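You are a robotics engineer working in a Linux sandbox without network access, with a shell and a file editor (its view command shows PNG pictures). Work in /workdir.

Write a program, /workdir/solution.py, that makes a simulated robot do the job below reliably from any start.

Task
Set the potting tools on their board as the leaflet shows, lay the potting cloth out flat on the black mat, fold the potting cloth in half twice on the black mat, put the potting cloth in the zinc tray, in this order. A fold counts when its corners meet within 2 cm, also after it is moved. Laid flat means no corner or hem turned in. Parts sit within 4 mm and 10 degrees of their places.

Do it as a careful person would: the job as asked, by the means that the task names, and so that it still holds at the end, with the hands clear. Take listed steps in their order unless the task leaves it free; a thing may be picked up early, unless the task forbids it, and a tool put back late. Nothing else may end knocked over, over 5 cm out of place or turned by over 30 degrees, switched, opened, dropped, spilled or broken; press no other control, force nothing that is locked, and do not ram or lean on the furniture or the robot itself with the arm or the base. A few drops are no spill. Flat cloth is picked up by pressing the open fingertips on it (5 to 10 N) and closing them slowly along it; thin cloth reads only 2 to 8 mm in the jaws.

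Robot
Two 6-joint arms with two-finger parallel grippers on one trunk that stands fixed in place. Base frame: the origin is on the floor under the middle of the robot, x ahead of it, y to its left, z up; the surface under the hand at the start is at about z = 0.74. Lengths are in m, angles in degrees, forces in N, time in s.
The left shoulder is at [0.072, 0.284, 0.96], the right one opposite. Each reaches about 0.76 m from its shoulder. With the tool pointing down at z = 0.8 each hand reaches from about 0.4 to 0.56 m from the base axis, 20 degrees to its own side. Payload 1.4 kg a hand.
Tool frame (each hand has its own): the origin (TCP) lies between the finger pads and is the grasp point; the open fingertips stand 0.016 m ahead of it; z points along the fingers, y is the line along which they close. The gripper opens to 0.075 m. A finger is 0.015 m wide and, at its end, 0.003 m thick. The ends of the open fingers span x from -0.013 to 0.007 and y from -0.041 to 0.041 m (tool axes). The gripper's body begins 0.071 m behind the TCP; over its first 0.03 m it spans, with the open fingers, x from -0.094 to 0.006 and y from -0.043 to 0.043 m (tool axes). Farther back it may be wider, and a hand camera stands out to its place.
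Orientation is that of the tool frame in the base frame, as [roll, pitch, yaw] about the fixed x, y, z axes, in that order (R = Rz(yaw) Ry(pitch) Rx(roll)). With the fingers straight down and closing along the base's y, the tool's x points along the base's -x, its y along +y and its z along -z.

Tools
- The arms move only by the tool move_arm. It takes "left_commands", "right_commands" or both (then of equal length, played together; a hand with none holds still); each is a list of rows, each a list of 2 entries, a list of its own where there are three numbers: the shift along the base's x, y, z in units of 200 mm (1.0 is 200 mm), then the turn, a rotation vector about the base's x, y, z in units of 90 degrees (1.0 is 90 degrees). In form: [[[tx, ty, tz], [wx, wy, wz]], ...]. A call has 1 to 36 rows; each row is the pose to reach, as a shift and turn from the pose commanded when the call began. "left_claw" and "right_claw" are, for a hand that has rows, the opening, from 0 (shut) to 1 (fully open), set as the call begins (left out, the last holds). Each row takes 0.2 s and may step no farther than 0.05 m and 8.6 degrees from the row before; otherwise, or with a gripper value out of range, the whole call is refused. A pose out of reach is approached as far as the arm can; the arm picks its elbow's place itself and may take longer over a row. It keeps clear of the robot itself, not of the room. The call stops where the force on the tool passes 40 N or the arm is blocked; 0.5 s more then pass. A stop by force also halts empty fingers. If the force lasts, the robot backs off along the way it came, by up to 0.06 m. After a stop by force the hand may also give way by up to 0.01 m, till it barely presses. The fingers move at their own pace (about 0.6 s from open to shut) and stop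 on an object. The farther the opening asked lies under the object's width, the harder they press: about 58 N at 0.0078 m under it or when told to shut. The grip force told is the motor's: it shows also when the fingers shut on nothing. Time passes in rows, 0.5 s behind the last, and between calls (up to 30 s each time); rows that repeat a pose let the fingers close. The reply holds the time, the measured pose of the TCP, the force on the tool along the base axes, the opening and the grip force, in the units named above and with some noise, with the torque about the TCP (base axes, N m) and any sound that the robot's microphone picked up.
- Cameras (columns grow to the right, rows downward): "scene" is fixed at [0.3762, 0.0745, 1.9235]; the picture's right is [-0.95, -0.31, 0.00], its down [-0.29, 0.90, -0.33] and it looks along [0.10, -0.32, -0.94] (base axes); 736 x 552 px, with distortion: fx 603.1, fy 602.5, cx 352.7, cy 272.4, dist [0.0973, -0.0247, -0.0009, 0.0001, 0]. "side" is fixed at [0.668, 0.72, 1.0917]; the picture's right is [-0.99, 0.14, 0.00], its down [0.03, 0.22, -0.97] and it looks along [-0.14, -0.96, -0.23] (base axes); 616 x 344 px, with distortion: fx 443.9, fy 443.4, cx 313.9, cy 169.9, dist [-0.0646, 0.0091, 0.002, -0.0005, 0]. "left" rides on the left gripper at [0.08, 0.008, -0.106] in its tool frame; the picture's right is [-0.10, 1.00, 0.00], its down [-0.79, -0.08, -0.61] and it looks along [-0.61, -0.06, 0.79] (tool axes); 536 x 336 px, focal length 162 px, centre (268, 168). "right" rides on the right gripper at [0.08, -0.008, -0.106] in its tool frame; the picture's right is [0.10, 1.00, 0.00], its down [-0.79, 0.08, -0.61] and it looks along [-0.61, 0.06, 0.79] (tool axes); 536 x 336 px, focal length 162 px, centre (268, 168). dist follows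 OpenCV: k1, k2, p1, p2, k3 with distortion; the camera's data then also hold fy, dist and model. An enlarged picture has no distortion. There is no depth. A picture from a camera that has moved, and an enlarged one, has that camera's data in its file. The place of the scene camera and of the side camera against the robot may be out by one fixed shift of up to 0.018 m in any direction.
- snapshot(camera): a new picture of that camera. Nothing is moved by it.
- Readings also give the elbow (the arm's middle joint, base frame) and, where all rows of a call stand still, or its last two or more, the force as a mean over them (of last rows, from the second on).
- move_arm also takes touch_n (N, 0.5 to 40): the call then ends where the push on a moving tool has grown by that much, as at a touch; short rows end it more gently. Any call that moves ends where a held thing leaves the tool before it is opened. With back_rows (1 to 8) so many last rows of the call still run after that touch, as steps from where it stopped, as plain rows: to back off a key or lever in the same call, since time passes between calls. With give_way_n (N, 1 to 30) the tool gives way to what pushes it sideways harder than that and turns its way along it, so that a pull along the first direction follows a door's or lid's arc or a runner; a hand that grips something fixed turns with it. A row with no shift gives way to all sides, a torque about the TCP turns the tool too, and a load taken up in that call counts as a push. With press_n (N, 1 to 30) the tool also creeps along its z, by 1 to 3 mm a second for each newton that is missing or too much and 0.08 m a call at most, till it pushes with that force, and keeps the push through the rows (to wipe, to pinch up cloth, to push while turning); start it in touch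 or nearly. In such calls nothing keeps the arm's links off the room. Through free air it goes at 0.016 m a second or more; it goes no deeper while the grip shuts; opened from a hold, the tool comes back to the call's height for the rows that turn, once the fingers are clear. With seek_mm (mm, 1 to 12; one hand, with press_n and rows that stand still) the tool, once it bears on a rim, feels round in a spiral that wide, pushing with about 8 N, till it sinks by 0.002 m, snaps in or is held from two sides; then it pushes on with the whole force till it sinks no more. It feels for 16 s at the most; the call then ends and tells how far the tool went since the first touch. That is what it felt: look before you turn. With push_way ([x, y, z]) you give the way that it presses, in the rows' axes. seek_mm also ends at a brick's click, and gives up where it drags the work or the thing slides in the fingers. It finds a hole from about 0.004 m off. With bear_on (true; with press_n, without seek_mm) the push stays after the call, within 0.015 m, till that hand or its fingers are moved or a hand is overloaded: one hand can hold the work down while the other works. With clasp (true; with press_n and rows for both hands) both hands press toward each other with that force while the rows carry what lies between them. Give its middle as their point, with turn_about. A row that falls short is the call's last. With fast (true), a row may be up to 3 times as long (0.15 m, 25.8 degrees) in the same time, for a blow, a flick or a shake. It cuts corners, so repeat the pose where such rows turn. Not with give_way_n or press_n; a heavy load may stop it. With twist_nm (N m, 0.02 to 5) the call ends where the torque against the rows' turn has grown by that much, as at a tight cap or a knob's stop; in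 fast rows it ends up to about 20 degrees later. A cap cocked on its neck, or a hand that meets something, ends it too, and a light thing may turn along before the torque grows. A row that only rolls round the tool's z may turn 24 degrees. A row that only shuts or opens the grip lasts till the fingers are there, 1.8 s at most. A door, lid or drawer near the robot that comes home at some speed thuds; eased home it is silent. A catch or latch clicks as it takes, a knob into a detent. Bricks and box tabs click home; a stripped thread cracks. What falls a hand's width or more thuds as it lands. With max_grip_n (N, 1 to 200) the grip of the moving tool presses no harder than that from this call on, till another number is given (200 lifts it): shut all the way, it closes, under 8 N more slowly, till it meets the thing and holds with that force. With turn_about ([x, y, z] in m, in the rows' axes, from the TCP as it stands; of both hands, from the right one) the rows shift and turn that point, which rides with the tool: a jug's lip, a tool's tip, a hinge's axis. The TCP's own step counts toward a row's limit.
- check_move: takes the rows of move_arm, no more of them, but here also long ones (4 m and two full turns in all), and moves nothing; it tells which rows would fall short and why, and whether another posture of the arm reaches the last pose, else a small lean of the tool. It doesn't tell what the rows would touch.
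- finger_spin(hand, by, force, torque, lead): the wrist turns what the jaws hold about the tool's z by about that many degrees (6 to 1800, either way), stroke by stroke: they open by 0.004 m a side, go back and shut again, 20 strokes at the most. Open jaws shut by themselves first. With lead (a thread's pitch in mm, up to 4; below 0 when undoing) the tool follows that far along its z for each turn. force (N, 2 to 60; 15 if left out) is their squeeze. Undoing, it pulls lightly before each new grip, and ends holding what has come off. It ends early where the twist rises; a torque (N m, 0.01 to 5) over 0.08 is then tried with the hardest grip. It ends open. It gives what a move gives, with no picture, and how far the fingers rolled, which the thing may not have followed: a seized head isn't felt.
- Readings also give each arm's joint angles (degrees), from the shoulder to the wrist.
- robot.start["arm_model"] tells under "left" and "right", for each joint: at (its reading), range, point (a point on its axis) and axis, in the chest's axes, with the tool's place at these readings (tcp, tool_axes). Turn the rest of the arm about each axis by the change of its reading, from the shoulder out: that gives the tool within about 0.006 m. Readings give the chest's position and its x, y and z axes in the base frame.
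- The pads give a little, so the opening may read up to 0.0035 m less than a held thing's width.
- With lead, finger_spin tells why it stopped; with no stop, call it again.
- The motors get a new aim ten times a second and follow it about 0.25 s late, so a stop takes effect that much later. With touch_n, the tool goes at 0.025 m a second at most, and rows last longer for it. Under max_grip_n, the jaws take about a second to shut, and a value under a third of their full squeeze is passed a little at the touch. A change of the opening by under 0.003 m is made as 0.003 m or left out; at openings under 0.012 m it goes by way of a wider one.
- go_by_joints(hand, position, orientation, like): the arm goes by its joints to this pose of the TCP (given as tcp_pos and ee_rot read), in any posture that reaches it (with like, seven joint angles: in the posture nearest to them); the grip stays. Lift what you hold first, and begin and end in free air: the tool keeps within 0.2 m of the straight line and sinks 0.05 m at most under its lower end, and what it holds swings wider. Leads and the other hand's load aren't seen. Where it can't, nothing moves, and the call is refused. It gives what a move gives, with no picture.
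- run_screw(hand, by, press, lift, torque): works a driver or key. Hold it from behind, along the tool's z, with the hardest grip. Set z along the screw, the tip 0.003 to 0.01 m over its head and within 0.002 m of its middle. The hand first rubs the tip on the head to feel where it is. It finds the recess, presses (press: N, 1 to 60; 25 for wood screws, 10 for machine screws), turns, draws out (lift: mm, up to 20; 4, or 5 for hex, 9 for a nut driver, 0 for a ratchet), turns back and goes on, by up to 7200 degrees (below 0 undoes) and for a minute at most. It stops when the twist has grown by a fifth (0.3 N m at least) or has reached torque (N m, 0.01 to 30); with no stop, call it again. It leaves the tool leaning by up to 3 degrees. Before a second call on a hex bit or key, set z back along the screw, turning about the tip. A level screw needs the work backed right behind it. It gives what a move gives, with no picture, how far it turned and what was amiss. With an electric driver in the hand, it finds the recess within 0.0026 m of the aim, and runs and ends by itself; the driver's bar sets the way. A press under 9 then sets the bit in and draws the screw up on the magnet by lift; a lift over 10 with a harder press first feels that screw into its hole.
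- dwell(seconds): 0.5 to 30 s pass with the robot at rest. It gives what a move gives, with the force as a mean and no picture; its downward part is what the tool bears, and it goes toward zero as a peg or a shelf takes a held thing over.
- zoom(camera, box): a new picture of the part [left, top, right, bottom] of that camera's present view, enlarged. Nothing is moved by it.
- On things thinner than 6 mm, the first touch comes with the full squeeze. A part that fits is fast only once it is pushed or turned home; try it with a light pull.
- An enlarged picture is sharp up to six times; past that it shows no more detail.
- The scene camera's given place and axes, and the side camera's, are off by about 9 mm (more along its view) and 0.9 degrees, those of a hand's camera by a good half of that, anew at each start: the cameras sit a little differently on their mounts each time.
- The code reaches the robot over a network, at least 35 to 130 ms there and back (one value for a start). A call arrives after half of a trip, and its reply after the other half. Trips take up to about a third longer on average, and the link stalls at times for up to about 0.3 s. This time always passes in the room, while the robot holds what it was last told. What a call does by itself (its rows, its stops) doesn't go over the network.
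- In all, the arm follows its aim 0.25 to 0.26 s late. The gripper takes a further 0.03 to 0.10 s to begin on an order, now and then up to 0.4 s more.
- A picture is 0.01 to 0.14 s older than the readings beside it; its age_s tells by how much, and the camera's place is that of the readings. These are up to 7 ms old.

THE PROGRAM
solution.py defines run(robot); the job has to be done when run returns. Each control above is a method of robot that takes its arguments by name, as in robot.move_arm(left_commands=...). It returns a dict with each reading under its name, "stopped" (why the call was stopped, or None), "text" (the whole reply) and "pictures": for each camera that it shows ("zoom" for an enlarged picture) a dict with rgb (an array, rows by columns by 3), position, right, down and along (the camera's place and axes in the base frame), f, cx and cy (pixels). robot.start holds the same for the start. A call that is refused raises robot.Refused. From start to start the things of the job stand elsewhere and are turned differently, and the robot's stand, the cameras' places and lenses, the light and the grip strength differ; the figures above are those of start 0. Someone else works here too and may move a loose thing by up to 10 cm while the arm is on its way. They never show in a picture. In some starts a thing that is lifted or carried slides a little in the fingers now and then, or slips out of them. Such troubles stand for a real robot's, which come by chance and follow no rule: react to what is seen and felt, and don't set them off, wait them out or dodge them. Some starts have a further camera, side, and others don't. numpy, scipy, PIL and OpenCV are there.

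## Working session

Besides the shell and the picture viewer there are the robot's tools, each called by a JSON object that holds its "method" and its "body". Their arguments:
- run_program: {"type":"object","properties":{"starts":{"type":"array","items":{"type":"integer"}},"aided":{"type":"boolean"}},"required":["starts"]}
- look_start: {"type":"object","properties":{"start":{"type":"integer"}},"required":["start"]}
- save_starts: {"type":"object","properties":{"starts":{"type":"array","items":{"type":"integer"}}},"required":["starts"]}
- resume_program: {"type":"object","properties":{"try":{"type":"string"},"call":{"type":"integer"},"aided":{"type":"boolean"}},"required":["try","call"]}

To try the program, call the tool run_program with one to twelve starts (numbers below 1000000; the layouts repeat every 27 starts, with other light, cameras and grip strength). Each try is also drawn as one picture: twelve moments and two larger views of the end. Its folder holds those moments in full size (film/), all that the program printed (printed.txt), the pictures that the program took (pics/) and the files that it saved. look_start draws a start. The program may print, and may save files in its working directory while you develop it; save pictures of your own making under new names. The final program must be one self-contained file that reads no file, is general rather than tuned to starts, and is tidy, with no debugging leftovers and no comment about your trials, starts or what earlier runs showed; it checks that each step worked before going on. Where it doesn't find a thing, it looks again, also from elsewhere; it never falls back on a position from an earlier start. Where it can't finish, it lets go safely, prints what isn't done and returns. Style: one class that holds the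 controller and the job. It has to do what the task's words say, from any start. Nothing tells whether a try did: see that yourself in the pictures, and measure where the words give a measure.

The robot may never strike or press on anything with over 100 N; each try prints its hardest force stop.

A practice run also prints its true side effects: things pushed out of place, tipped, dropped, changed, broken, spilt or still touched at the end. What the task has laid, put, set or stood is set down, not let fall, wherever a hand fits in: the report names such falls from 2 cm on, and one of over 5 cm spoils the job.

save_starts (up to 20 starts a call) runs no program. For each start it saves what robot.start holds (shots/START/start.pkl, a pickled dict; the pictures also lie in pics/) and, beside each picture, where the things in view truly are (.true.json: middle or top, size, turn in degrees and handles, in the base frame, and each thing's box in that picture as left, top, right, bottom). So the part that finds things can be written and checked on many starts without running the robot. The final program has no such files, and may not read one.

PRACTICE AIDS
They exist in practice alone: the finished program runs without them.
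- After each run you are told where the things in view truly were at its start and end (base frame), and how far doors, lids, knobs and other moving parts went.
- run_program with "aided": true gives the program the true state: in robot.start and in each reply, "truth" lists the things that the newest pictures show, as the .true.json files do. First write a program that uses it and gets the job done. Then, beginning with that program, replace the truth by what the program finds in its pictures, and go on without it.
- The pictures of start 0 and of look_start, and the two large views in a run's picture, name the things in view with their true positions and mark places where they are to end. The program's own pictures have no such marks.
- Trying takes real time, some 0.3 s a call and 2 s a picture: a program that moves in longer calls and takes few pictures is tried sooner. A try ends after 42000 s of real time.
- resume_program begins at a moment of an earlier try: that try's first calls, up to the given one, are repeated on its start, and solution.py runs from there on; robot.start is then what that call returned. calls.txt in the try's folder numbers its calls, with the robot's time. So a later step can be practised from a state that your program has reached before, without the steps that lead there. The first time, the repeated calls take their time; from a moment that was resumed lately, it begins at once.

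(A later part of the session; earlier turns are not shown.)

{"method": "run_program", "body": {"starts": [216,220,205,157,1000,1001,1002,1003], "aided": true}}

```text
start 216: the program ran to its end; ended at 335 s after 212 calls; force stops 0; side effects: kit twine is still touched; picture: runs/094_start216/film.png
truly, at the start (base frame, m): tool board middle [0.71, -0.031, 0.75], turned -32.0 degrees; red mini spade middle [0.221, -0.808, 0.753], turned 48.0 degrees; yellow mini rake middle [0.099, -0.701, 0.754], turned 48.0 degrees; blue mini brush middle [0.259, -0.846, 0.753], turned 48.0 degrees; purple mini dibber middle [0.139, -0.737, 0.753], turned 48.0 degrees; white mini fork middle [0.181, -0.772, 0.753], turned 48.0 degrees; squeeze bottle middle [0.295, -0.7, 0.807], turned -42.0 degrees; air blower middle [0.35, -0.749, 0.8], turned -42.0 degrees; sealed powder tub middle [0.24, -0.65, 0.767], turned -42.0 degrees; twine spool middle [0.185, -0.601, 0.769], turned -42.0 degrees; potting cloth middle [0.306, -0.308, 0.765], its own corners [[0.324, -0.184, 0.75], [0.304, -0.301, 0.743], [0.292, -0.449, 0.743], [0.31, -0.214, 0.779]], 21% lying open; black mat top [0.379, -0.308, 0.742], turned -135.0 degrees; kit tray top [0.211, -0.738, 0.744], turned -42.0 degrees; zinc tray middle [0.211, -0.738, 0.748], turned -42.0 degrees
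truly, at the end (base frame, m): tool board middle [0.596, 0.071, 0.75], turned -22.0 degrees; red mini spade middle [0.221, -0.808, 0.753], turned 48.0 degrees; yellow mini rake middle [0.099, -0.701, 0.754], turned 48.0 degrees; blue mini brush middle [0.259, -0.846, 0.753], turned 48.0 degrees; purple mini dibber middle [0.139, -0.737, 0.753], turned 48.0 degrees; white mini fork middle [0.181, -0.772, 0.753], turned 48.0 degrees; squeeze bottle middle [0.61, 0.212, 0.811], turned -23.0 degrees; air blower middle [0.687, 0.18, 0.804], turned -22.0 degrees; sealed powder tub middle [0.24, -0.65, 0.767], turned -42.0 degrees; twine spool middle [0.654, 0.115, 0.789], turned -24.0 degrees; potting cloth middle [0.306, -0.308, 0.765], its own corners [[0.324, -0.184, 0.75], [0.304, -0.301, 0.743], [0.292, -0.449, 0.743], [0.31, -0.214, 0.779]], 21% lying open; black mat top [0.379, -0.308, 0.742], turned -135.0 degrees; kit tray top [0.211, -0.738, 0.744], turned -42.0 degrees; zinc tray middle [0.211, -0.738, 0.748], turned -42.0 degrees

start 220: the program ran to its end; ended at 336 s after 206 calls; force stops 0; side effects: none; picture: runs/094_start220/film.png
truly, at the start (base frame, m): tool board middle [0.463, 0.447, 0.751], turned 4.0 degrees; red mini spade middle [0.459, -0.204, 0.754], turned -76.0 degrees; yellow mini rake middle [0.616, -0.163, 0.756], turned -76.0 degrees; blue mini brush middle [0.406, -0.216, 0.754], turned -76.0 degrees; purple mini dibber middle [0.563, -0.176, 0.755], turned -76.0 degrees; white mini fork middle [0.512, -0.191, 0.755], turned -76.0 degrees; squeeze bottle middle [0.508, -0.327, 0.808], turned -166.0 degrees; air blower middle [0.437, -0.345, 0.8], turned -166.0 degrees; sealed powder tub middle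 [0.58, -0.308, 0.768], turned -166.0 degrees; twine spool middle [0.651, -0.289, 0.77], turned -166.0 degrees; potting cloth middle [0.575, 0.129, 0.765], its own corners [[0.484, 0.213, 0.751], [0.563, 0.134, 0.743], [0.667, 0.026, 0.743], [0.54, 0.199, 0.773]], 20% lying open; black mat top [0.536, 0.1, 0.742], turned -90.0 degrees; kit tray top [0.523, -0.235, 0.745], turned -166.0 degrees; zinc tray middle [0.523, -0.235, 0.749], turned -166.0 degrees
truly, at the end (base frame, m): tool board middle [0.459, 0.486, 0.751], turned 3.0 degrees; red mini spade middle [0.459, -0.204, 0.754], turned -76.0 degrees; yellow mini rake middle [0.616, -0.163, 0.756], turned -76.0 degrees; blue mini brush middle [0.406, -0.216, 0.754], turned -76.0 degrees; purple mini dibber middle [0.563, -0.176, 0.755], turned -76.0 degrees; white mini fork middle [0.512, -0.191, 0.755], turned -76.0 degrees; squeeze bottle middle [0.409, 0.618, 0.811], turned -177.0 degrees; air blower middle [0.492, 0.625, 0.804], turned -178.0 degrees; sealed powder tub middle [0.58, -0.308, 0.768], turned -166.0 degrees; twine spool middle [0.496, 0.555, 0.774], turned 176.0 degrees; potting cloth middle [0.575, 0.129, 0.765], its own corners [[0.484, 0.213, 0.751], [0.563, 0.134, 0.743], [0.667, 0.026, 0.743], [0.54, 0.199, 0.773]], 20% lying open; kit tray top [0.523, -0.235, 0.745], turned -166.0 degrees; zinc tray middle [0.523, -0.235, 0.749], turned -166.0 degrees

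start 205: the program ran to its end; ended at 341 s after 282 calls; force stops 0; side effects: none; picture: runs/094_start205/film.png
truly, at the start (base frame, m): tool board middle [0.379, 0.268, 0.751], turned 43.0 degrees; red mini spade middle [0.453, -0.461, 0.753], turned 154.0 degrees; yellow mini rake middle [0.383, -0.607, 0.754], turned 154.0 degrees; blue mini brush middle [0.479, -0.413, 0.753], turned 154.0 degrees; purple mini dibber middle [0.407, -0.558, 0.753], turned 154.0 degrees; white mini fork middle [0.429, -0.509, 0.753], turned 154.0 degrees; squeeze bottle middle [0.329, -0.418, 0.807], turned 64.0 degrees; air blower middle [0.362, -0.352, 0.8], turned 64.0 degrees; sealed powder tub middle [0.296, -0.485, 0.767], turned 64.0 degrees; twine spool middle [0.264, -0.551, 0.769], turned 64.0 degrees; potting cloth middle [0.444, -0.108, 0.768], its own corners [[0.386, 0.001, 0.75], [0.437, -0.094, 0.743], [0.509, -0.23, 0.746], [0.403, -0.024, 0.778]], 19% lying open; black mat top [0.386, -0.05, 0.742], turned -90.0 degrees; kit tray top [0.389, -0.489, 0.744], turned 64.0 degrees; zinc tray middle [0.389, -0.489, 0.748], turned 64.0 degrees
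truly, at the end (base frame, m): tool board middle [0.441, 0.332, 0.751], turned 42.0 degrees; red mini spade middle [0.453, -0.461, 0.753], turned 154.0 degrees; yellow mini rake middle [0.383, -0.606, 0.754], turned 154.0 degrees; blue mini brush middle [0.479, -0.413, 0.753], turned 154.0 degrees; purple mini dibber middle [0.407, -0.558, 0.753], turned 154.0 degrees; white mini fork middle [0.429, -0.509, 0.753], turned 154.0 degrees; squeeze bottle middle [0.317, 0.403, 0.812], turned 42.0 degrees; air blower middle [0.381, 0.459, 0.804], turned 42.0 degrees; sealed powder tub middle [0.302, -0.459, 0.767], turned 99.0 degrees; twine spool middle [0.427, 0.407, 0.774], turned 43.0 degrees; potting cloth middle [0.444, -0.108, 0.768], its own corners [[0.386, 0.001, 0.75], [0.437, -0.094, 0.743], [0.509, -0.23, 0.746], [0.403, -0.024, 0.778]], 19% lying open; black mat top [0.386, -0.05, 0.742], turned -90.0 degrees; kit tray top [0.389, -0.489, 0.744], turned 64.0 degrees; leaflet middle [0.728, 0.298, 0.873], turned -89.0 degrees

start 157: the program ran to its end; ended at 336 s after 215 calls; force stops 0; side effects: none; picture: runs/094_start157/film.png
truly, at the start (base frame, m): tool board middle [0.507, 0.335, 0.752], turned -18.0 degrees; red mini spade middle [0.571, -0.34, 0.754], turned 81.0 degrees; yellow mini rake middle [0.411, -0.314, 0.755], turned 81.0 degrees; blue mini brush middle [0.624, -0.351, 0.754], turned 81.0 degrees; purple mini dibber middle [0.464, -0.324, 0.754], turned 81.0 degrees; white mini fork middle [0.518, -0.33, 0.754], turned 81.0 degrees; squeeze bottle middle [0.575, -0.209, 0.809], turned -9.0 degrees; air blower middle [0.648, -0.221, 0.802], turned -9.0 degrees; sealed powder tub middle [0.502,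 -0.196, 0.769], turned -9.0 degrees; twine spool middle [0.429, -0.184, 0.771], turned -9.0 degrees; potting cloth middle [0.507, 0.031, 0.766], its own corners [[0.403, 0.115, 0.743], [0.492, 0.038, 0.743], [0.601, -0.092, 0.743], [0.475, 0.079, 0.77]], 19% lying open; black mat top [0.486, 0.05, 0.742], turned -90.0 degrees; kit tray top [0.525, -0.286, 0.745], turned -9.0 degrees; zinc tray middle [0.525, -0.286, 0.749], turned -9.0 degrees
truly, at the end (base frame, m): tool board middle [0.533, 0.449, 0.751], turned -16.0 degrees; red mini spade middle [0.571, -0.34, 0.754], turned 81.0 degrees; yellow mini rake middle [0.411, -0.314, 0.755], turned 81.0 degrees; blue mini brush middle [0.624, -0.351, 0.754], turned 81.0 degrees; purple mini dibber middle [0.464, -0.324, 0.754], turned 81.0 degrees; white mini fork middle [0.518, -0.33, 0.754], turned 81.0 degrees; squeeze bottle middle [0.53, 0.592, 0.811], turned -15.0 degrees; air blower middle [0.611, 0.569, 0.804], turned -15.0 degrees; sealed powder tub middle [0.502, -0.196, 0.769], turned -9.0 degrees; twine spool middle [0.59, 0.502, 0.774], turned -15.0 degrees; potting cloth middle [0.507, 0.031, 0.766], its own corners [[0.403, 0.115, 0.743], [0.492, 0.038, 0.743], [0.601, -0.092, 0.743], [0.475, 0.079, 0.77]], 19% lying open; kit tray top [0.525, -0.286, 0.745], turned -9.0 degrees

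start 1000: the program ran to its end; ended at 336 s after 191 calls; force stops 0; side effects: kit twine is still touched; picture: runs/094_start1000/film.png
truly, at the start (base frame, m): tool board middle [0.442, 0.427, 0.751], turned -147.0 degrees; red mini spade middle [0.462, -0.362, 0.753], turned -13.0 degrees; yellow mini rake middle [0.497, -0.204, 0.754], turned -13.0 degrees; blue mini brush middle [0.448, -0.414, 0.753], turned -13.0 degrees; purple mini dibber middle [0.484, -0.256, 0.753], turned -13.0 degrees; white mini fork middle [0.474, -0.309, 0.753], turned -13.0 degrees; squeeze bottle middle [0.593, -0.374, 0.807], turned -103.0 degrees; air blower middle [0.576, -0.446, 0.8], turned -103.0 degrees; sealed powder tub middle [0.609, -0.302, 0.767], turned -103.0 degrees; twine spool middle [0.625, -0.23, 0.769], turned -103.0 degrees; potting cloth middle [0.44, 0.089, 0.764], its own corners [[0.339, 0.162, 0.743], [0.428, 0.092, 0.743], [0.546, 0.012, 0.743], [0.366, 0.131, 0.77]], 20% lying open; black mat top [0.436, 0.1, 0.742], turned -90.0 degrees; kit tray top [0.518, -0.319, 0.744], turned -103.0 degrees; zinc tray middle [0.518, -0.319, 0.748], turned -103.0 degrees
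truly, at the end (base frame, m): tool board middle [0.392, 0.5, 0.751], turned -146.0 degrees; red mini spade middle [0.462, -0.362, 0.753], turned -13.0 degrees; yellow mini rake middle [0.497, -0.204, 0.754], turned -13.0 degrees; blue mini brush middle [0.448, -0.414, 0.753], turned -13.0 degrees; purple mini dibber middle [0.484, -0.256, 0.753], turned -13.0 degrees; white mini fork middle [0.474, -0.309, 0.753], turned -13.0 degrees; squeeze bottle middle [0.504, 0.413, 0.813], turned -143.0 degrees; air blower middle [0.433, 0.366, 0.806], turned -145.0 degrees; sealed powder tub middle [0.609, -0.302, 0.767], turned -103.0 degrees; twine spool middle [0.286, 0.009, 0.803], turned 2.0 degrees; potting cloth middle [0.44, 0.089, 0.764], its own corners [[0.339, 0.162, 0.743], [0.428, 0.092, 0.743], [0.546, 0.012, 0.743], [0.366, 0.131, 0.77]], 20% lying open; black mat top [0.436, 0.1, 0.742], turned -90.0 degrees; kit tray top [0.518, -0.319, 0.744], turned -103.0 degrees; zinc tray middle [0.518, -0.319, 0.748], turned -103.0 degrees

start 1001: the program ran to its end; ended at 337 s after 201 calls; force stops 0; side effects: none; picture: runs/094_start1001/film.png
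truly, at the start (base frame, m): tool board middle [0.337, 0.545, 0.751], turned -30.0 degrees; red mini spade middle [0.58, -0.22, 0.754], turned 157.0 degrees; yellow mini rake middle [0.519, -0.37, 0.755], turned 157.0 degrees; blue mini brush middle [0.603, -0.17, 0.754], turned 157.0 degrees; purple mini dibber middle [0.54, -0.32, 0.754], turned 158.0 degrees; white mini fork middle [0.559, -0.269, 0.754], turned 158.0 degrees; squeeze bottle middle [0.453, -0.186, 0.808], turned 67.0 degrees; air blower middle [0.482, -0.117, 0.802], turned 67.0 degrees; sealed powder tub middle [0.425, -0.254, 0.769], turned 67.0 degrees; twine spool middle [0.397, -0.322, 0.77], turned 67.0 degrees; potting cloth middle [0.363, 0.199, 0.772], its own corners [[0.261, 0.248, 0.748], [0.362, 0.195, 0.743], [0.501, 0.137, 0.744], [0.282, 0.238, 0.779]], 18% lying open; black mat top [0.386, 0.15, 0.742], turned -90.0 degrees; kit tray top [0.518, -0.252, 0.745], turned 67.0 degrees; zinc tray middle [0.518, -0.252, 0.749], turned 67.0 degrees
truly, at the end (base frame, m): tool board middle [0.351, 0.563, 0.751], turned -31.0 degrees; red mini spade middle [0.58, -0.219, 0.754], turned 157.0 degrees; yellow mini rake middle [0.519, -0.37, 0.755], turned 157.0 degrees; blue mini brush middle [0.603, -0.17, 0.754], turned 157.0 degrees; purple mini dibber middle [0.541, -0.32, 0.754], turned 158.0 degrees; white mini fork middle [0.559, -0.269, 0.754], turned 158.0 degrees; squeeze bottle middle [0.386, 0.702, 0.811], turned -33.0 degrees; air blower middle [0.456, 0.658, 0.804], turned -31.0 degrees; sealed powder tub middle [0.289, -0.153, 0.764], turned -161.0 degrees; twine spool middle [0.43, -0.317, 0.77], turned 66.0 degrees; potting cloth middle [0.363, 0.199, 0.772],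 its own corners [[0.261, 0.248, 0.748], [0.362, 0.195, 0.743], [0.501, 0.137, 0.744], [0.282, 0.238, 0.779]], 18% lying open; kit tray top [0.518, -0.252, 0.745], turned 67.0 degrees; zinc tray middle [0.518, -0.252, 0.749], turned 67.0 degrees

start 1002: the program ran to its end; ended at 338 s after 207 calls; force stops 0; side effects: none; picture: runs/094_start1002/film.png
truly, at the start (base frame, m): tool board middle [0.325, 0.517, 0.751], turned 158.0 degrees; red mini spade middle [0.553, -0.136, 0.755], turned -165.0 degrees; yellow mini rake middle [0.597, -0.292, 0.755], turned -165.0 degrees; blue mini brush middle [0.54, -0.084, 0.755], turned -165.0 degrees; purple mini dibber middle [0.583, -0.24, 0.754], turned -165.0 degrees; white mini fork middle [0.567, -0.189, 0.754], turned -165.0 degrees; squeeze bottle middle [0.431, -0.188, 0.808], turned 105.0 degrees; air blower middle [0.412, -0.116, 0.802], turned 105.0 degrees; sealed powder tub middle [0.451, -0.259, 0.768], turned 105.0 degrees; twine spool middle [0.471, -0.331, 0.769], turned 105.0 degrees; potting cloth middle [0.403, 0.189, 0.764], its own corners [[0.318, 0.282, 0.751], [0.393, 0.177, 0.743], [0.482, 0.076, 0.743], [0.383, 0.258, 0.777]], 20% lying open; black mat top [0.386, 0.15, 0.742], turned -90.0 degrees; kit tray top [0.523, -0.2, 0.745], turned 105.0 degrees; zinc tray middle [0.523, -0.2, 0.749], turned 105.0 degrees
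truly, at the end (base frame, m): tool board middle [0.338, 0.55, 0.751], turned 159.0 degrees; red mini spade middle [0.553, -0.136, 0.755], turned -165.0 degrees; yellow mini rake middle [0.597, -0.292, 0.755], turned -165.0 degrees; blue mini brush middle [0.54, -0.084, 0.755], turned -165.0 degrees; purple mini dibber middle [0.583, -0.24, 0.754], turned -165.0 degrees; white mini fork middle [0.567, -0.189, 0.754], turned -165.0 degrees; squeeze bottle middle [0.326, 0.407, 0.813], turned 159.0 degrees; air blower middle [0.25, 0.439, 0.806], turned 158.0 degrees; sealed powder tub middle [0.3, -0.033, 0.766], turned 161.0 degrees; twine spool middle [0.275, 0.502, 0.774], turned 162.0 degrees; potting cloth middle [0.403, 0.189, 0.764], its own corners [[0.318, 0.282, 0.751], [0.393, 0.177, 0.743], [0.482, 0.076, 0.743], [0.383, 0.258, 0.777]], 20% lying open; black mat top [0.386, 0.15, 0.742], turned -90.0 degrees; zinc tray middle [0.523, -0.2, 0.749], turned 105.0 degrees

start 1003: the program ran to its end; ended at 336 s after 201 calls; force stops 0; side effects: none; picture: runs/094_start1003/film.png
truly, at the start (base frame, m): tool board middle [0.463, 0.447, 0.751], turned 4.0 degrees; red mini spade middle [0.459, -0.204, 0.754], turned -76.0 degrees; yellow mini rake middle [0.616, -0.163, 0.756], turned -76.0 degrees; blue mini brush middle [0.406, -0.216, 0.754], turned -76.0 degrees; purple mini dibber middle [0.563, -0.176, 0.755], turned -76.0 degrees; white mini fork middle [0.512, -0.191, 0.755], turned -76.0 degrees; squeeze bottle middle [0.508, -0.327, 0.808], turned -166.0 degrees; air blower middle [0.437, -0.345, 0.8], turned -166.0 degrees; sealed powder tub middle [0.58, -0.308, 0.768], turned -166.0 degrees; twine spool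 middle [0.651, -0.289, 0.77], turned -166.0 degrees; potting cloth middle [0.575, 0.129, 0.765], its own corners [[0.484, 0.213, 0.751], [0.563, 0.134, 0.743], [0.667, 0.026, 0.743], [0.54, 0.199, 0.773]], 20% lying open; black mat top [0.536, 0.1, 0.742], turned -90.0 degrees; kit tray top [0.523, -0.235, 0.745], turned -166.0 degrees; zinc tray middle [0.523, -0.235, 0.749], turned -166.0 degrees
truly, at the end (base frame, m): tool board middle [0.46, 0.487, 0.751], turned 4.0 degrees; red mini spade middle [0.459, -0.204, 0.754], turned -76.0 degrees; yellow mini rake middle [0.616, -0.163, 0.756], turned -76.0 degrees; blue mini brush middle [0.406, -0.216, 0.754], turned -76.0 degrees; purple mini dibber middle [0.563, -0.176, 0.755], turned -76.0 degrees; white mini fork middle [0.512, -0.191, 0.755], turned -76.0 degrees; squeeze bottle middle [0.409, 0.618, 0.811], turned 3.0 degrees; air blower middle [0.493, 0.625, 0.804], turned 5.0 degrees; sealed powder tub middle [0.58, -0.308, 0.768], turned -166.0 degrees; twine spool middle [0.429, 0.064, 0.767], turned -63.0 degrees; potting cloth middle [0.575, 0.129, 0.765], its own corners [[0.484, 0.213, 0.751], [0.563, 0.134, 0.743], [0.667, 0.026, 0.743], [0.54, 0.199, 0.773]], 20% lying open; black mat top [0.536, 0.1, 0.742], turned -90.0 degrees; kit tray top [0.523, -0.235, 0.745], turned -166.0 degrees; zinc tray middle [0.523, -0.235, 0.749], turned -166.0 degrees
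```

```bash
cd /workdir; cut -c1-170 runs/094_start216/dev.txt | tail -42; head -6 runs/094_start220/dev.txt | cut -c1-150; paste <(sed -n '165,200p' runs/093_start216/calls.txt) <(sed -n '165,200p' runs/094_start216/calls.txt); cat pm.py
```

```text
   in hand 0.72 0.64 [[-1.8, -0.0, 2.8], [-0.5, 0.3, -0.0]] err [ 1 -3  3] 0 tilt 1
   down [[-1.4, -0.2, 0.6], [-0.1, 0.1, -0.1]] [-0.4, -1.1, 3.6]
MOVE squeeze bottle left seat cost 0.9 lean 24 h 0.867 to [0.61 0.21] t 238 
   look left 0.87 0.87 [-0.6 -2.9  1.7] err [ 1 -5  2] 0 tilt 0
   grip left 0.0409 [[0.5, 0.6, -1.6], [0.1, 0.2, -0.1]]
   in hand 0.89 0.84 [[-4.0, -0.0, -0.9], [0.1, 0.6, -0.0]] err [-1 -5 -2] -0 tilt 1
   seat 0.94 310 [ 0.7  0.2 -0.2 -3.9  1.8 -4.5] sd [1.9 0.7 1. ]
   down [[1.0, 0.9, 0.1], [-0.0, -0.1, 0.2]] [0.2, -0.2, 4.0]
   seat 0.94 344 [ 0.8  0.2 -0.1 -4.8  2.7 -5.2] sd [2.  0.8 1.1]
   sits 0.96 0.85 [[2.8, -0.2, 1.6], [0.2, -0.8, 0.0]] TRUE [ 3.2 -0.  -0.8] -1 tilt 0
===== squeeze bottle True TRUE [ 3.2 -0.  -0.8] -1 tilt 0
   board share 0.98 [0. 0.]
   tray moved [-5.  5.]
MOVE twine spool right relay cost 5.8 lean 12 h 0.815 to [ 0.44 -0.16] t 281 
   look right 0.91 0.74 [-0.6 -1.7  3.4] err [-4 -3  4] 0 tilt 0
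   grip right 0.0353 [[0.7, -0.7, 0.5], [0.1, 0.0, 0.2]]
   in hand 0.98 0.87 [[-0.5, -0.5, 1.2], [-0.2, -0.1, 0.0]] err [ 0 -2  1] 0 tilt 1
   down [[0.1, -0.3, 1.1], [0.1, -0.0, -0.0]] [-0.1, 0.8, 4.9]
MOVE twine spool left seat cost 3.5 lean 41 h 0.814 to [0.66 0.11] t 306 
   look left 1.01 0.93 [0.6 0.6 1.5] err [ 1 -4  1] 0 tilt 0
   grip left 0.0353 [[1.4, 0.4, 0.6], [0.1, 0.1, 0.3]]
   in hand 0.80 0.78 [[0.3, -0.1, -1.4], [0.0, 5.1, -0.0]] err [ 3 -4 -5] 1 tilt 1
   seat 0.94 179 [ 0.6  0.3 -0.  -3.2  2.2 -4.2] sd [0.7 0.4 0.4]
CRASH ^^^^^^
  File "solution.py", line 2207, in deliver
    if (self.lower_item(hand, item, target @ grasp) or not move.final or attempt == 8) and self.holds(hand, item):
        ~~~~~~~~~~~~~~~^^^^^^^^^^^^^^^^^^^^^^^^^^^^
  File "solution.py", line 2183, in lower_item
    self.follow({hand: [above]}, 0.015)
    ~~~~~~~~~~~^^^^^^^^^^^^^^^^^^^^^^^^
  File "solution.py", line 1734, in follow
    return self.play(paths, **{"free": True, **options})
           ~~~~~~~~~^^^^^^^^^^^^^^^^^^^^^^^^^^^^^^^^^^^^
  File "solution.py", line 1383, in play
    self.reading, claws = self.robot.move_arm(**call, **options), None
                          ~~~~~~~~~~~~~~~~~~~^^^^^^^^^^^^^^^^^^^
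  File "solution.py", line 3506, in g
    if r.get('clock',0)>getattr(s,'_cap',[1e9])[0]: s._cap[0]+=60;raise TimeoutError
                                                                  ^^^^^^^^^^^^^^^^^^
TimeoutError

UNDONE None
survey 0.99 594
calib 3.3
   board share 1.00 [0. 0.]
   seek squeeze bottle 0.66 True err [23  3  0] -178 tilt 0
   seek air blower 0.80 True err [22  2  1] -178 tilt 0
   seek twine spool 0.94 True err [23  4  0] -178 tilt 0
165 259.1 s move_arm	165 264.9 s move_arm
166 260.8 s move_arm	166 265.9 s move_arm
167 260.8 s snapshot	167 266.8 s move_arm
168 260.9 s zoom	168 267.8 s move_arm
169 261.9 s move_arm	169 268.8 s move_arm
170 267.5 s move_arm	170 270.6 s move_arm
171 267.5 s snapshot	171 271.5 s move_arm
172 267.9 s zoom	172 272.9 s move_arm
173 268.1 s zoom	173 274.4 s move_arm
174 268.5 s zoom	174 274.5 s snapshot
175 271.5 s move_arm	175 274.6 s zoom
176 273.0 s move_arm	176 275.6 s move_arm
177 273.1 s zoom	177 281.2 s move_arm
178 274.3 s move_arm	178 281.2 s snapshot
179 275.9 s move_arm	179 281.5 s zoom
180 278.2 s move_arm	180 281.7 s zoom
181 279.6 s move_arm	181 282.1 s zoom
182 285.5 s move_arm	182 285.6 s move_arm
183 285.6 s zoom	183 287.1 s move_arm
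184 286.9 s move_arm	184 287.2 s zoom
185 288.7 s move_arm	185 288.4 s move_arm
186 289.6 s move_arm	186 290.0 s move_arm
187 290.8 s move_arm	187 291.9 s move_arm
188 291.9 s move_arm	188 293.3 s move_arm
189 292.9 s move_arm	189 298.8 s move_arm
190 297.7 s move_arm	190 298.9 s zoom
191 304.7 s move_arm	191 300.2 s move_arm
192 306.2 s move_arm	192 302.0 s move_arm
193 306.3 s zoom	193 303.1 s move_arm
194 306.5 s zoom	194 304.3 s move_arm
195 307.7 s move_arm	195 305.3 s move_arm
196 315.1 s move_arm	196 306.2 s move_arm
197 315.1 s snapshot	197 311.1 s move_arm
198 315.3 s zoom	198 318.5 s move_arm
199 315.5 s zoom	199 320.1 s move_arm
200 315.7 s zoom	200 320.1 s zoom
import sys,glob
from PIL import Image,ImageDraw
d,a,b,cols,w=sys.argv[1],*map(int,sys.argv[2:6])
fs=sorted([(int(f.split('/')[-1].split('_')[0]),f) for f in glob.glob(d+'/pics/*.png')]);fs=[x for x in fs if a<=x[0]<=b]
h=int(w*.8);im=Image.new('RGB',(w*cols,h*((len(fs)+cols-1)//cols)))
for i,(n,f) in enumerate(fs):
    p=Image.open(f).convert('RGB');p.thumbnail((w,h));ImageDraw.Draw(p).text((3,3),str(n),fill=(255,255,0));im.paste(p,(w*(i%cols),h*(i//cols)))
im.save('tmp/m.png');print(len(fs))
```

```bash
cd /workdir && cat > solution.py <<'EOF'
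import pickle
def run(robot):
    out={'start':robot.start}
    for c in ('left','scene'): out[c]=robot.snapshot(camera=c)
    out['z']=robot.zoom(camera='left',box=[200,100,340,240])
    out['z2']=robot.zoom(camera='left',box=[235,140,305,220])
    pickle.dump(out,open('o.pkl','wb'))
EOF
```

```text
(no output)
```

{"method": "resume_program", "body": {"try": "093_start216", "call": 194, "aided": true}}

```text
start 216: the program ran to its end; ended at 307 s after 4 calls; force stops 0; side effects: none; picture: runs/095_start216/film.png
truly, at the start (base frame, m): tool board middle [0.71, -0.031, 0.75], turned -32.0 degrees; red mini spade middle [0.221, -0.808, 0.753], turned 48.0 degrees; yellow mini rake middle [0.099, -0.701, 0.754], turned 48.0 degrees; blue mini brush middle [0.259, -0.846, 0.753], turned 48.0 degrees; purple mini dibber middle [0.139, -0.737, 0.753], turned 48.0 degrees; white mini fork middle [0.181, -0.772, 0.753], turned 48.0 degrees; squeeze bottle middle [0.295, -0.7, 0.807], turned -42.0 degrees; air blower middle [0.35, -0.749, 0.8], turned -42.0 degrees; sealed powder tub middle [0.24, -0.65, 0.767], turned -42.0 degrees; twine spool middle [0.185, -0.601, 0.769], turned -42.0 degrees; potting cloth middle [0.306, -0.308, 0.765], its own corners [[0.324, -0.184, 0.75], [0.304, -0.301, 0.743], [0.292, -0.449, 0.743], [0.31, -0.214, 0.779]], 21% lying open; black mat top [0.379, -0.308, 0.742], turned -135.0 degrees; kit tray top [0.211, -0.738, 0.744], turned -42.0 degrees; zinc tray middle [0.211, -0.738, 0.748], turned -42.0 degrees
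truly, at the end (base frame, m): tool board middle [0.596, 0.072, 0.75], turned -21.0 degrees; red mini spade middle [0.221, -0.808, 0.753], turned 48.0 degrees; yellow mini rake middle [0.099, -0.701, 0.754], turned 48.0 degrees; blue mini brush middle [0.259, -0.846, 0.753], turned 48.0 degrees; purple mini dibber middle [0.139, -0.737, 0.753], turned 48.0 degrees; white mini fork middle [0.181, -0.772, 0.753], turned 48.0 degrees; squeeze bottle middle [0.606, 0.214, 0.811], turned -18.0 degrees; air blower middle [0.686, 0.183, 0.804], turned -22.0 degrees; sealed powder tub middle [0.24, -0.65, 0.767], turned -42.0 degrees; twine spool middle [0.367, -0.047, 0.767], turned -17.0 degrees; potting cloth middle [0.306, -0.308, 0.765], its own corners [[0.324, -0.184, 0.75], [0.304, -0.301, 0.743], [0.292, -0.449, 0.743], [0.31, -0.214, 0.779]], 21% lying open; black mat top [0.379, -0.308, 0.742], turned -135.0 degrees; kit tray top [0.211, -0.738, 0.744], turned -42.0 degrees; zinc tray middle [0.211, -0.738, 0.748], turned -42.0 degrees
```

```bash
cd /workdir && ls runs/095_start216/pics | tail -20; python pm.py runs/095_start216 0 300 3 500
```

```text
227_zoom.json
227_zoom.png
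228_left.json
228_left.png
229_scene.json
229_scene.png
230_zoom.json
230_zoom.png
231_zoom.json
231_zoom.png
5
```

View /workdir/tmp/m.png

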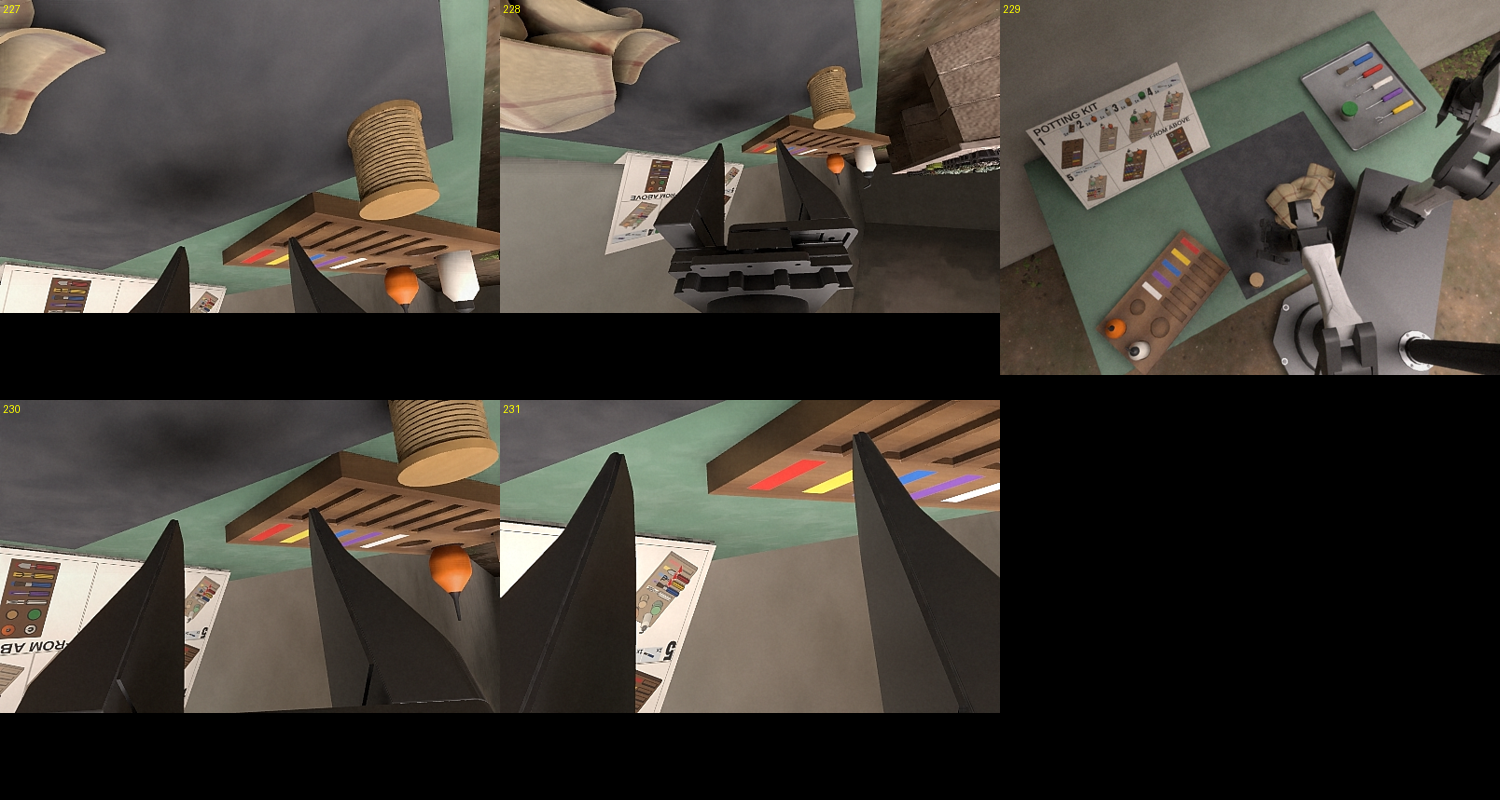

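```bash
cd /workdir && grep -n "def table_frame" -A8 src/*.py; cat > t178.py <<'EOF'
exec(open('t169.py').read().split("if __name__")[0])
F=flat_pose(.379,-.308,MAT_Z,-math.pi/4);tiles=apply(F,box_grid((0.1, 0), (0.15, 0.72), 0.33))
print('nearest tile, max-norm',np.abs(tiles[:,:2]-[.367,-.047]).max(1).min())
ims=[]
for d in sorted(glob.glob('runs/094*')):
    r=prep(d);z=load(r['zoom']);z.T=r['T'];cover(develop(z,r['G']),np.zeros(z.rgb.shape[:2]))
    pl=apply(r['tray'],box_grid((0,0),TRAY_HALF-.015,.004));b=seek_item(z,KIT[1],pl,r['tray']);s=seek_item(z,KIT[8],pl,r['tray'])
    u=project(z,b.pose[None,:3,3]+[0,0,.04])[0].astype(int);im=cv2.resize(cv2.getRectSubPix(z.rgb,(71,71),(float(u[0]),float(u[1]))),(355,355),interpolation=cv2.INTER_CUBIC)
    o=[]
    for P,col in((b.pose,(0,255,0)),(slid(b.pose,[0,0,math.pi]),(255,0,255))):
        m=project(z, apply(P, np.linspace(SPOUT[:6].mean(0), SPOUT[6:].mean(0), 8)[3:] - BOTTLE_GRIP * UP));dots(im,(m-u+35.5)*5,col,1)
        across = unit((m[-1] - m[0])[::-1] * [1, -1]) * 0.001 * z.f[0] / norm(P[:3, 3] - z.T[:3, 3])
        tones = np.log(sample(z.image, m + np.arange(-6, 7)[:, None, None] * across).max(2) + 8)
        o.append((np.minimum(tones[:3].max(0), tones[-3:].max(0))-tones[4:9].min(0)).round(2))
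    print(d,round(math.degrees(wrap(heading(b.pose[:,0])-heading(s.pose[:,0])))),*o);ims.append(im)
save('tmp/m.png',np.vstack([np.hstack(ims[i:i+4]) for i in (0,4)]))
EOF
python t178.py
```

```text
src/g_arms.py:248:    def table_frame(self):
src/g_arms.py-249-        """The mat's pose turned so that its x points from the robot toward the back of the table."""
src/g_arms.py-250-        across = unit(self.board[:2, 3] - self.tray[:2, 3])
src/g_arms.py-251-        yaw = heading(self.mat[:, 0])
src/g_arms.py-252-        yaw += round(wrap(heading(across) - math.pi / 2 - yaw) / (math.pi / 2)) * math.pi / 2
src/g_arms.py-253-        return flat_pose(*self.mat[:3, 3], yaw)
src/g_arms.py-254-
src/g_arms.py-255-    def fit_arms(self, sightings, tips):
src/g_arms.py-256-        """Fits both arms' errors and the place of the surveyed table to the hand cameras' poses and fingertip pixels."""
nearest tile, max-norm 0.22564466094067265
runs/094_start1000 -92 [0.39 0.18 0.1  0.28 0.31] [0.26 0.33 0.3  0.15 0.11]
runs/094_start1001 -90 [0.   0.7  0.72 0.61 0.19] [ 0.02  0.01 -0.02 -0.03  0.04]
runs/094_start1002 -88 [-0.27 -0.37  0.11  0.42  0.39] [ 0.05  0.23  0.08  0.02 -0.02]
runs/094_start1003 -88 [1.13 1.18 1.11 1.06 0.19] [-0.02 -0.03 -0.01 -0.02  0.01]
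runs/094_start157 -90 [0.87 0.81 1.02 0.86 0.03] [0.23 0.66 0.57 0.44 0.19]
runs/094_start205 -89 [-0.12 -0.08 -0.11  0.08  0.02] [-0.04  0.05  0.06  0.11 -0.27]
runs/094_start216 -89 [ 0.76  0.64  0.67 -0.08 -0.06] [-0.03 -0.   -0.02 -0.03 -0.08]
runs/094_start220 91 [0.43 0.54 0.56 0.51 0.43] [0.61 0.93 0.89 0.74 0.47]
```

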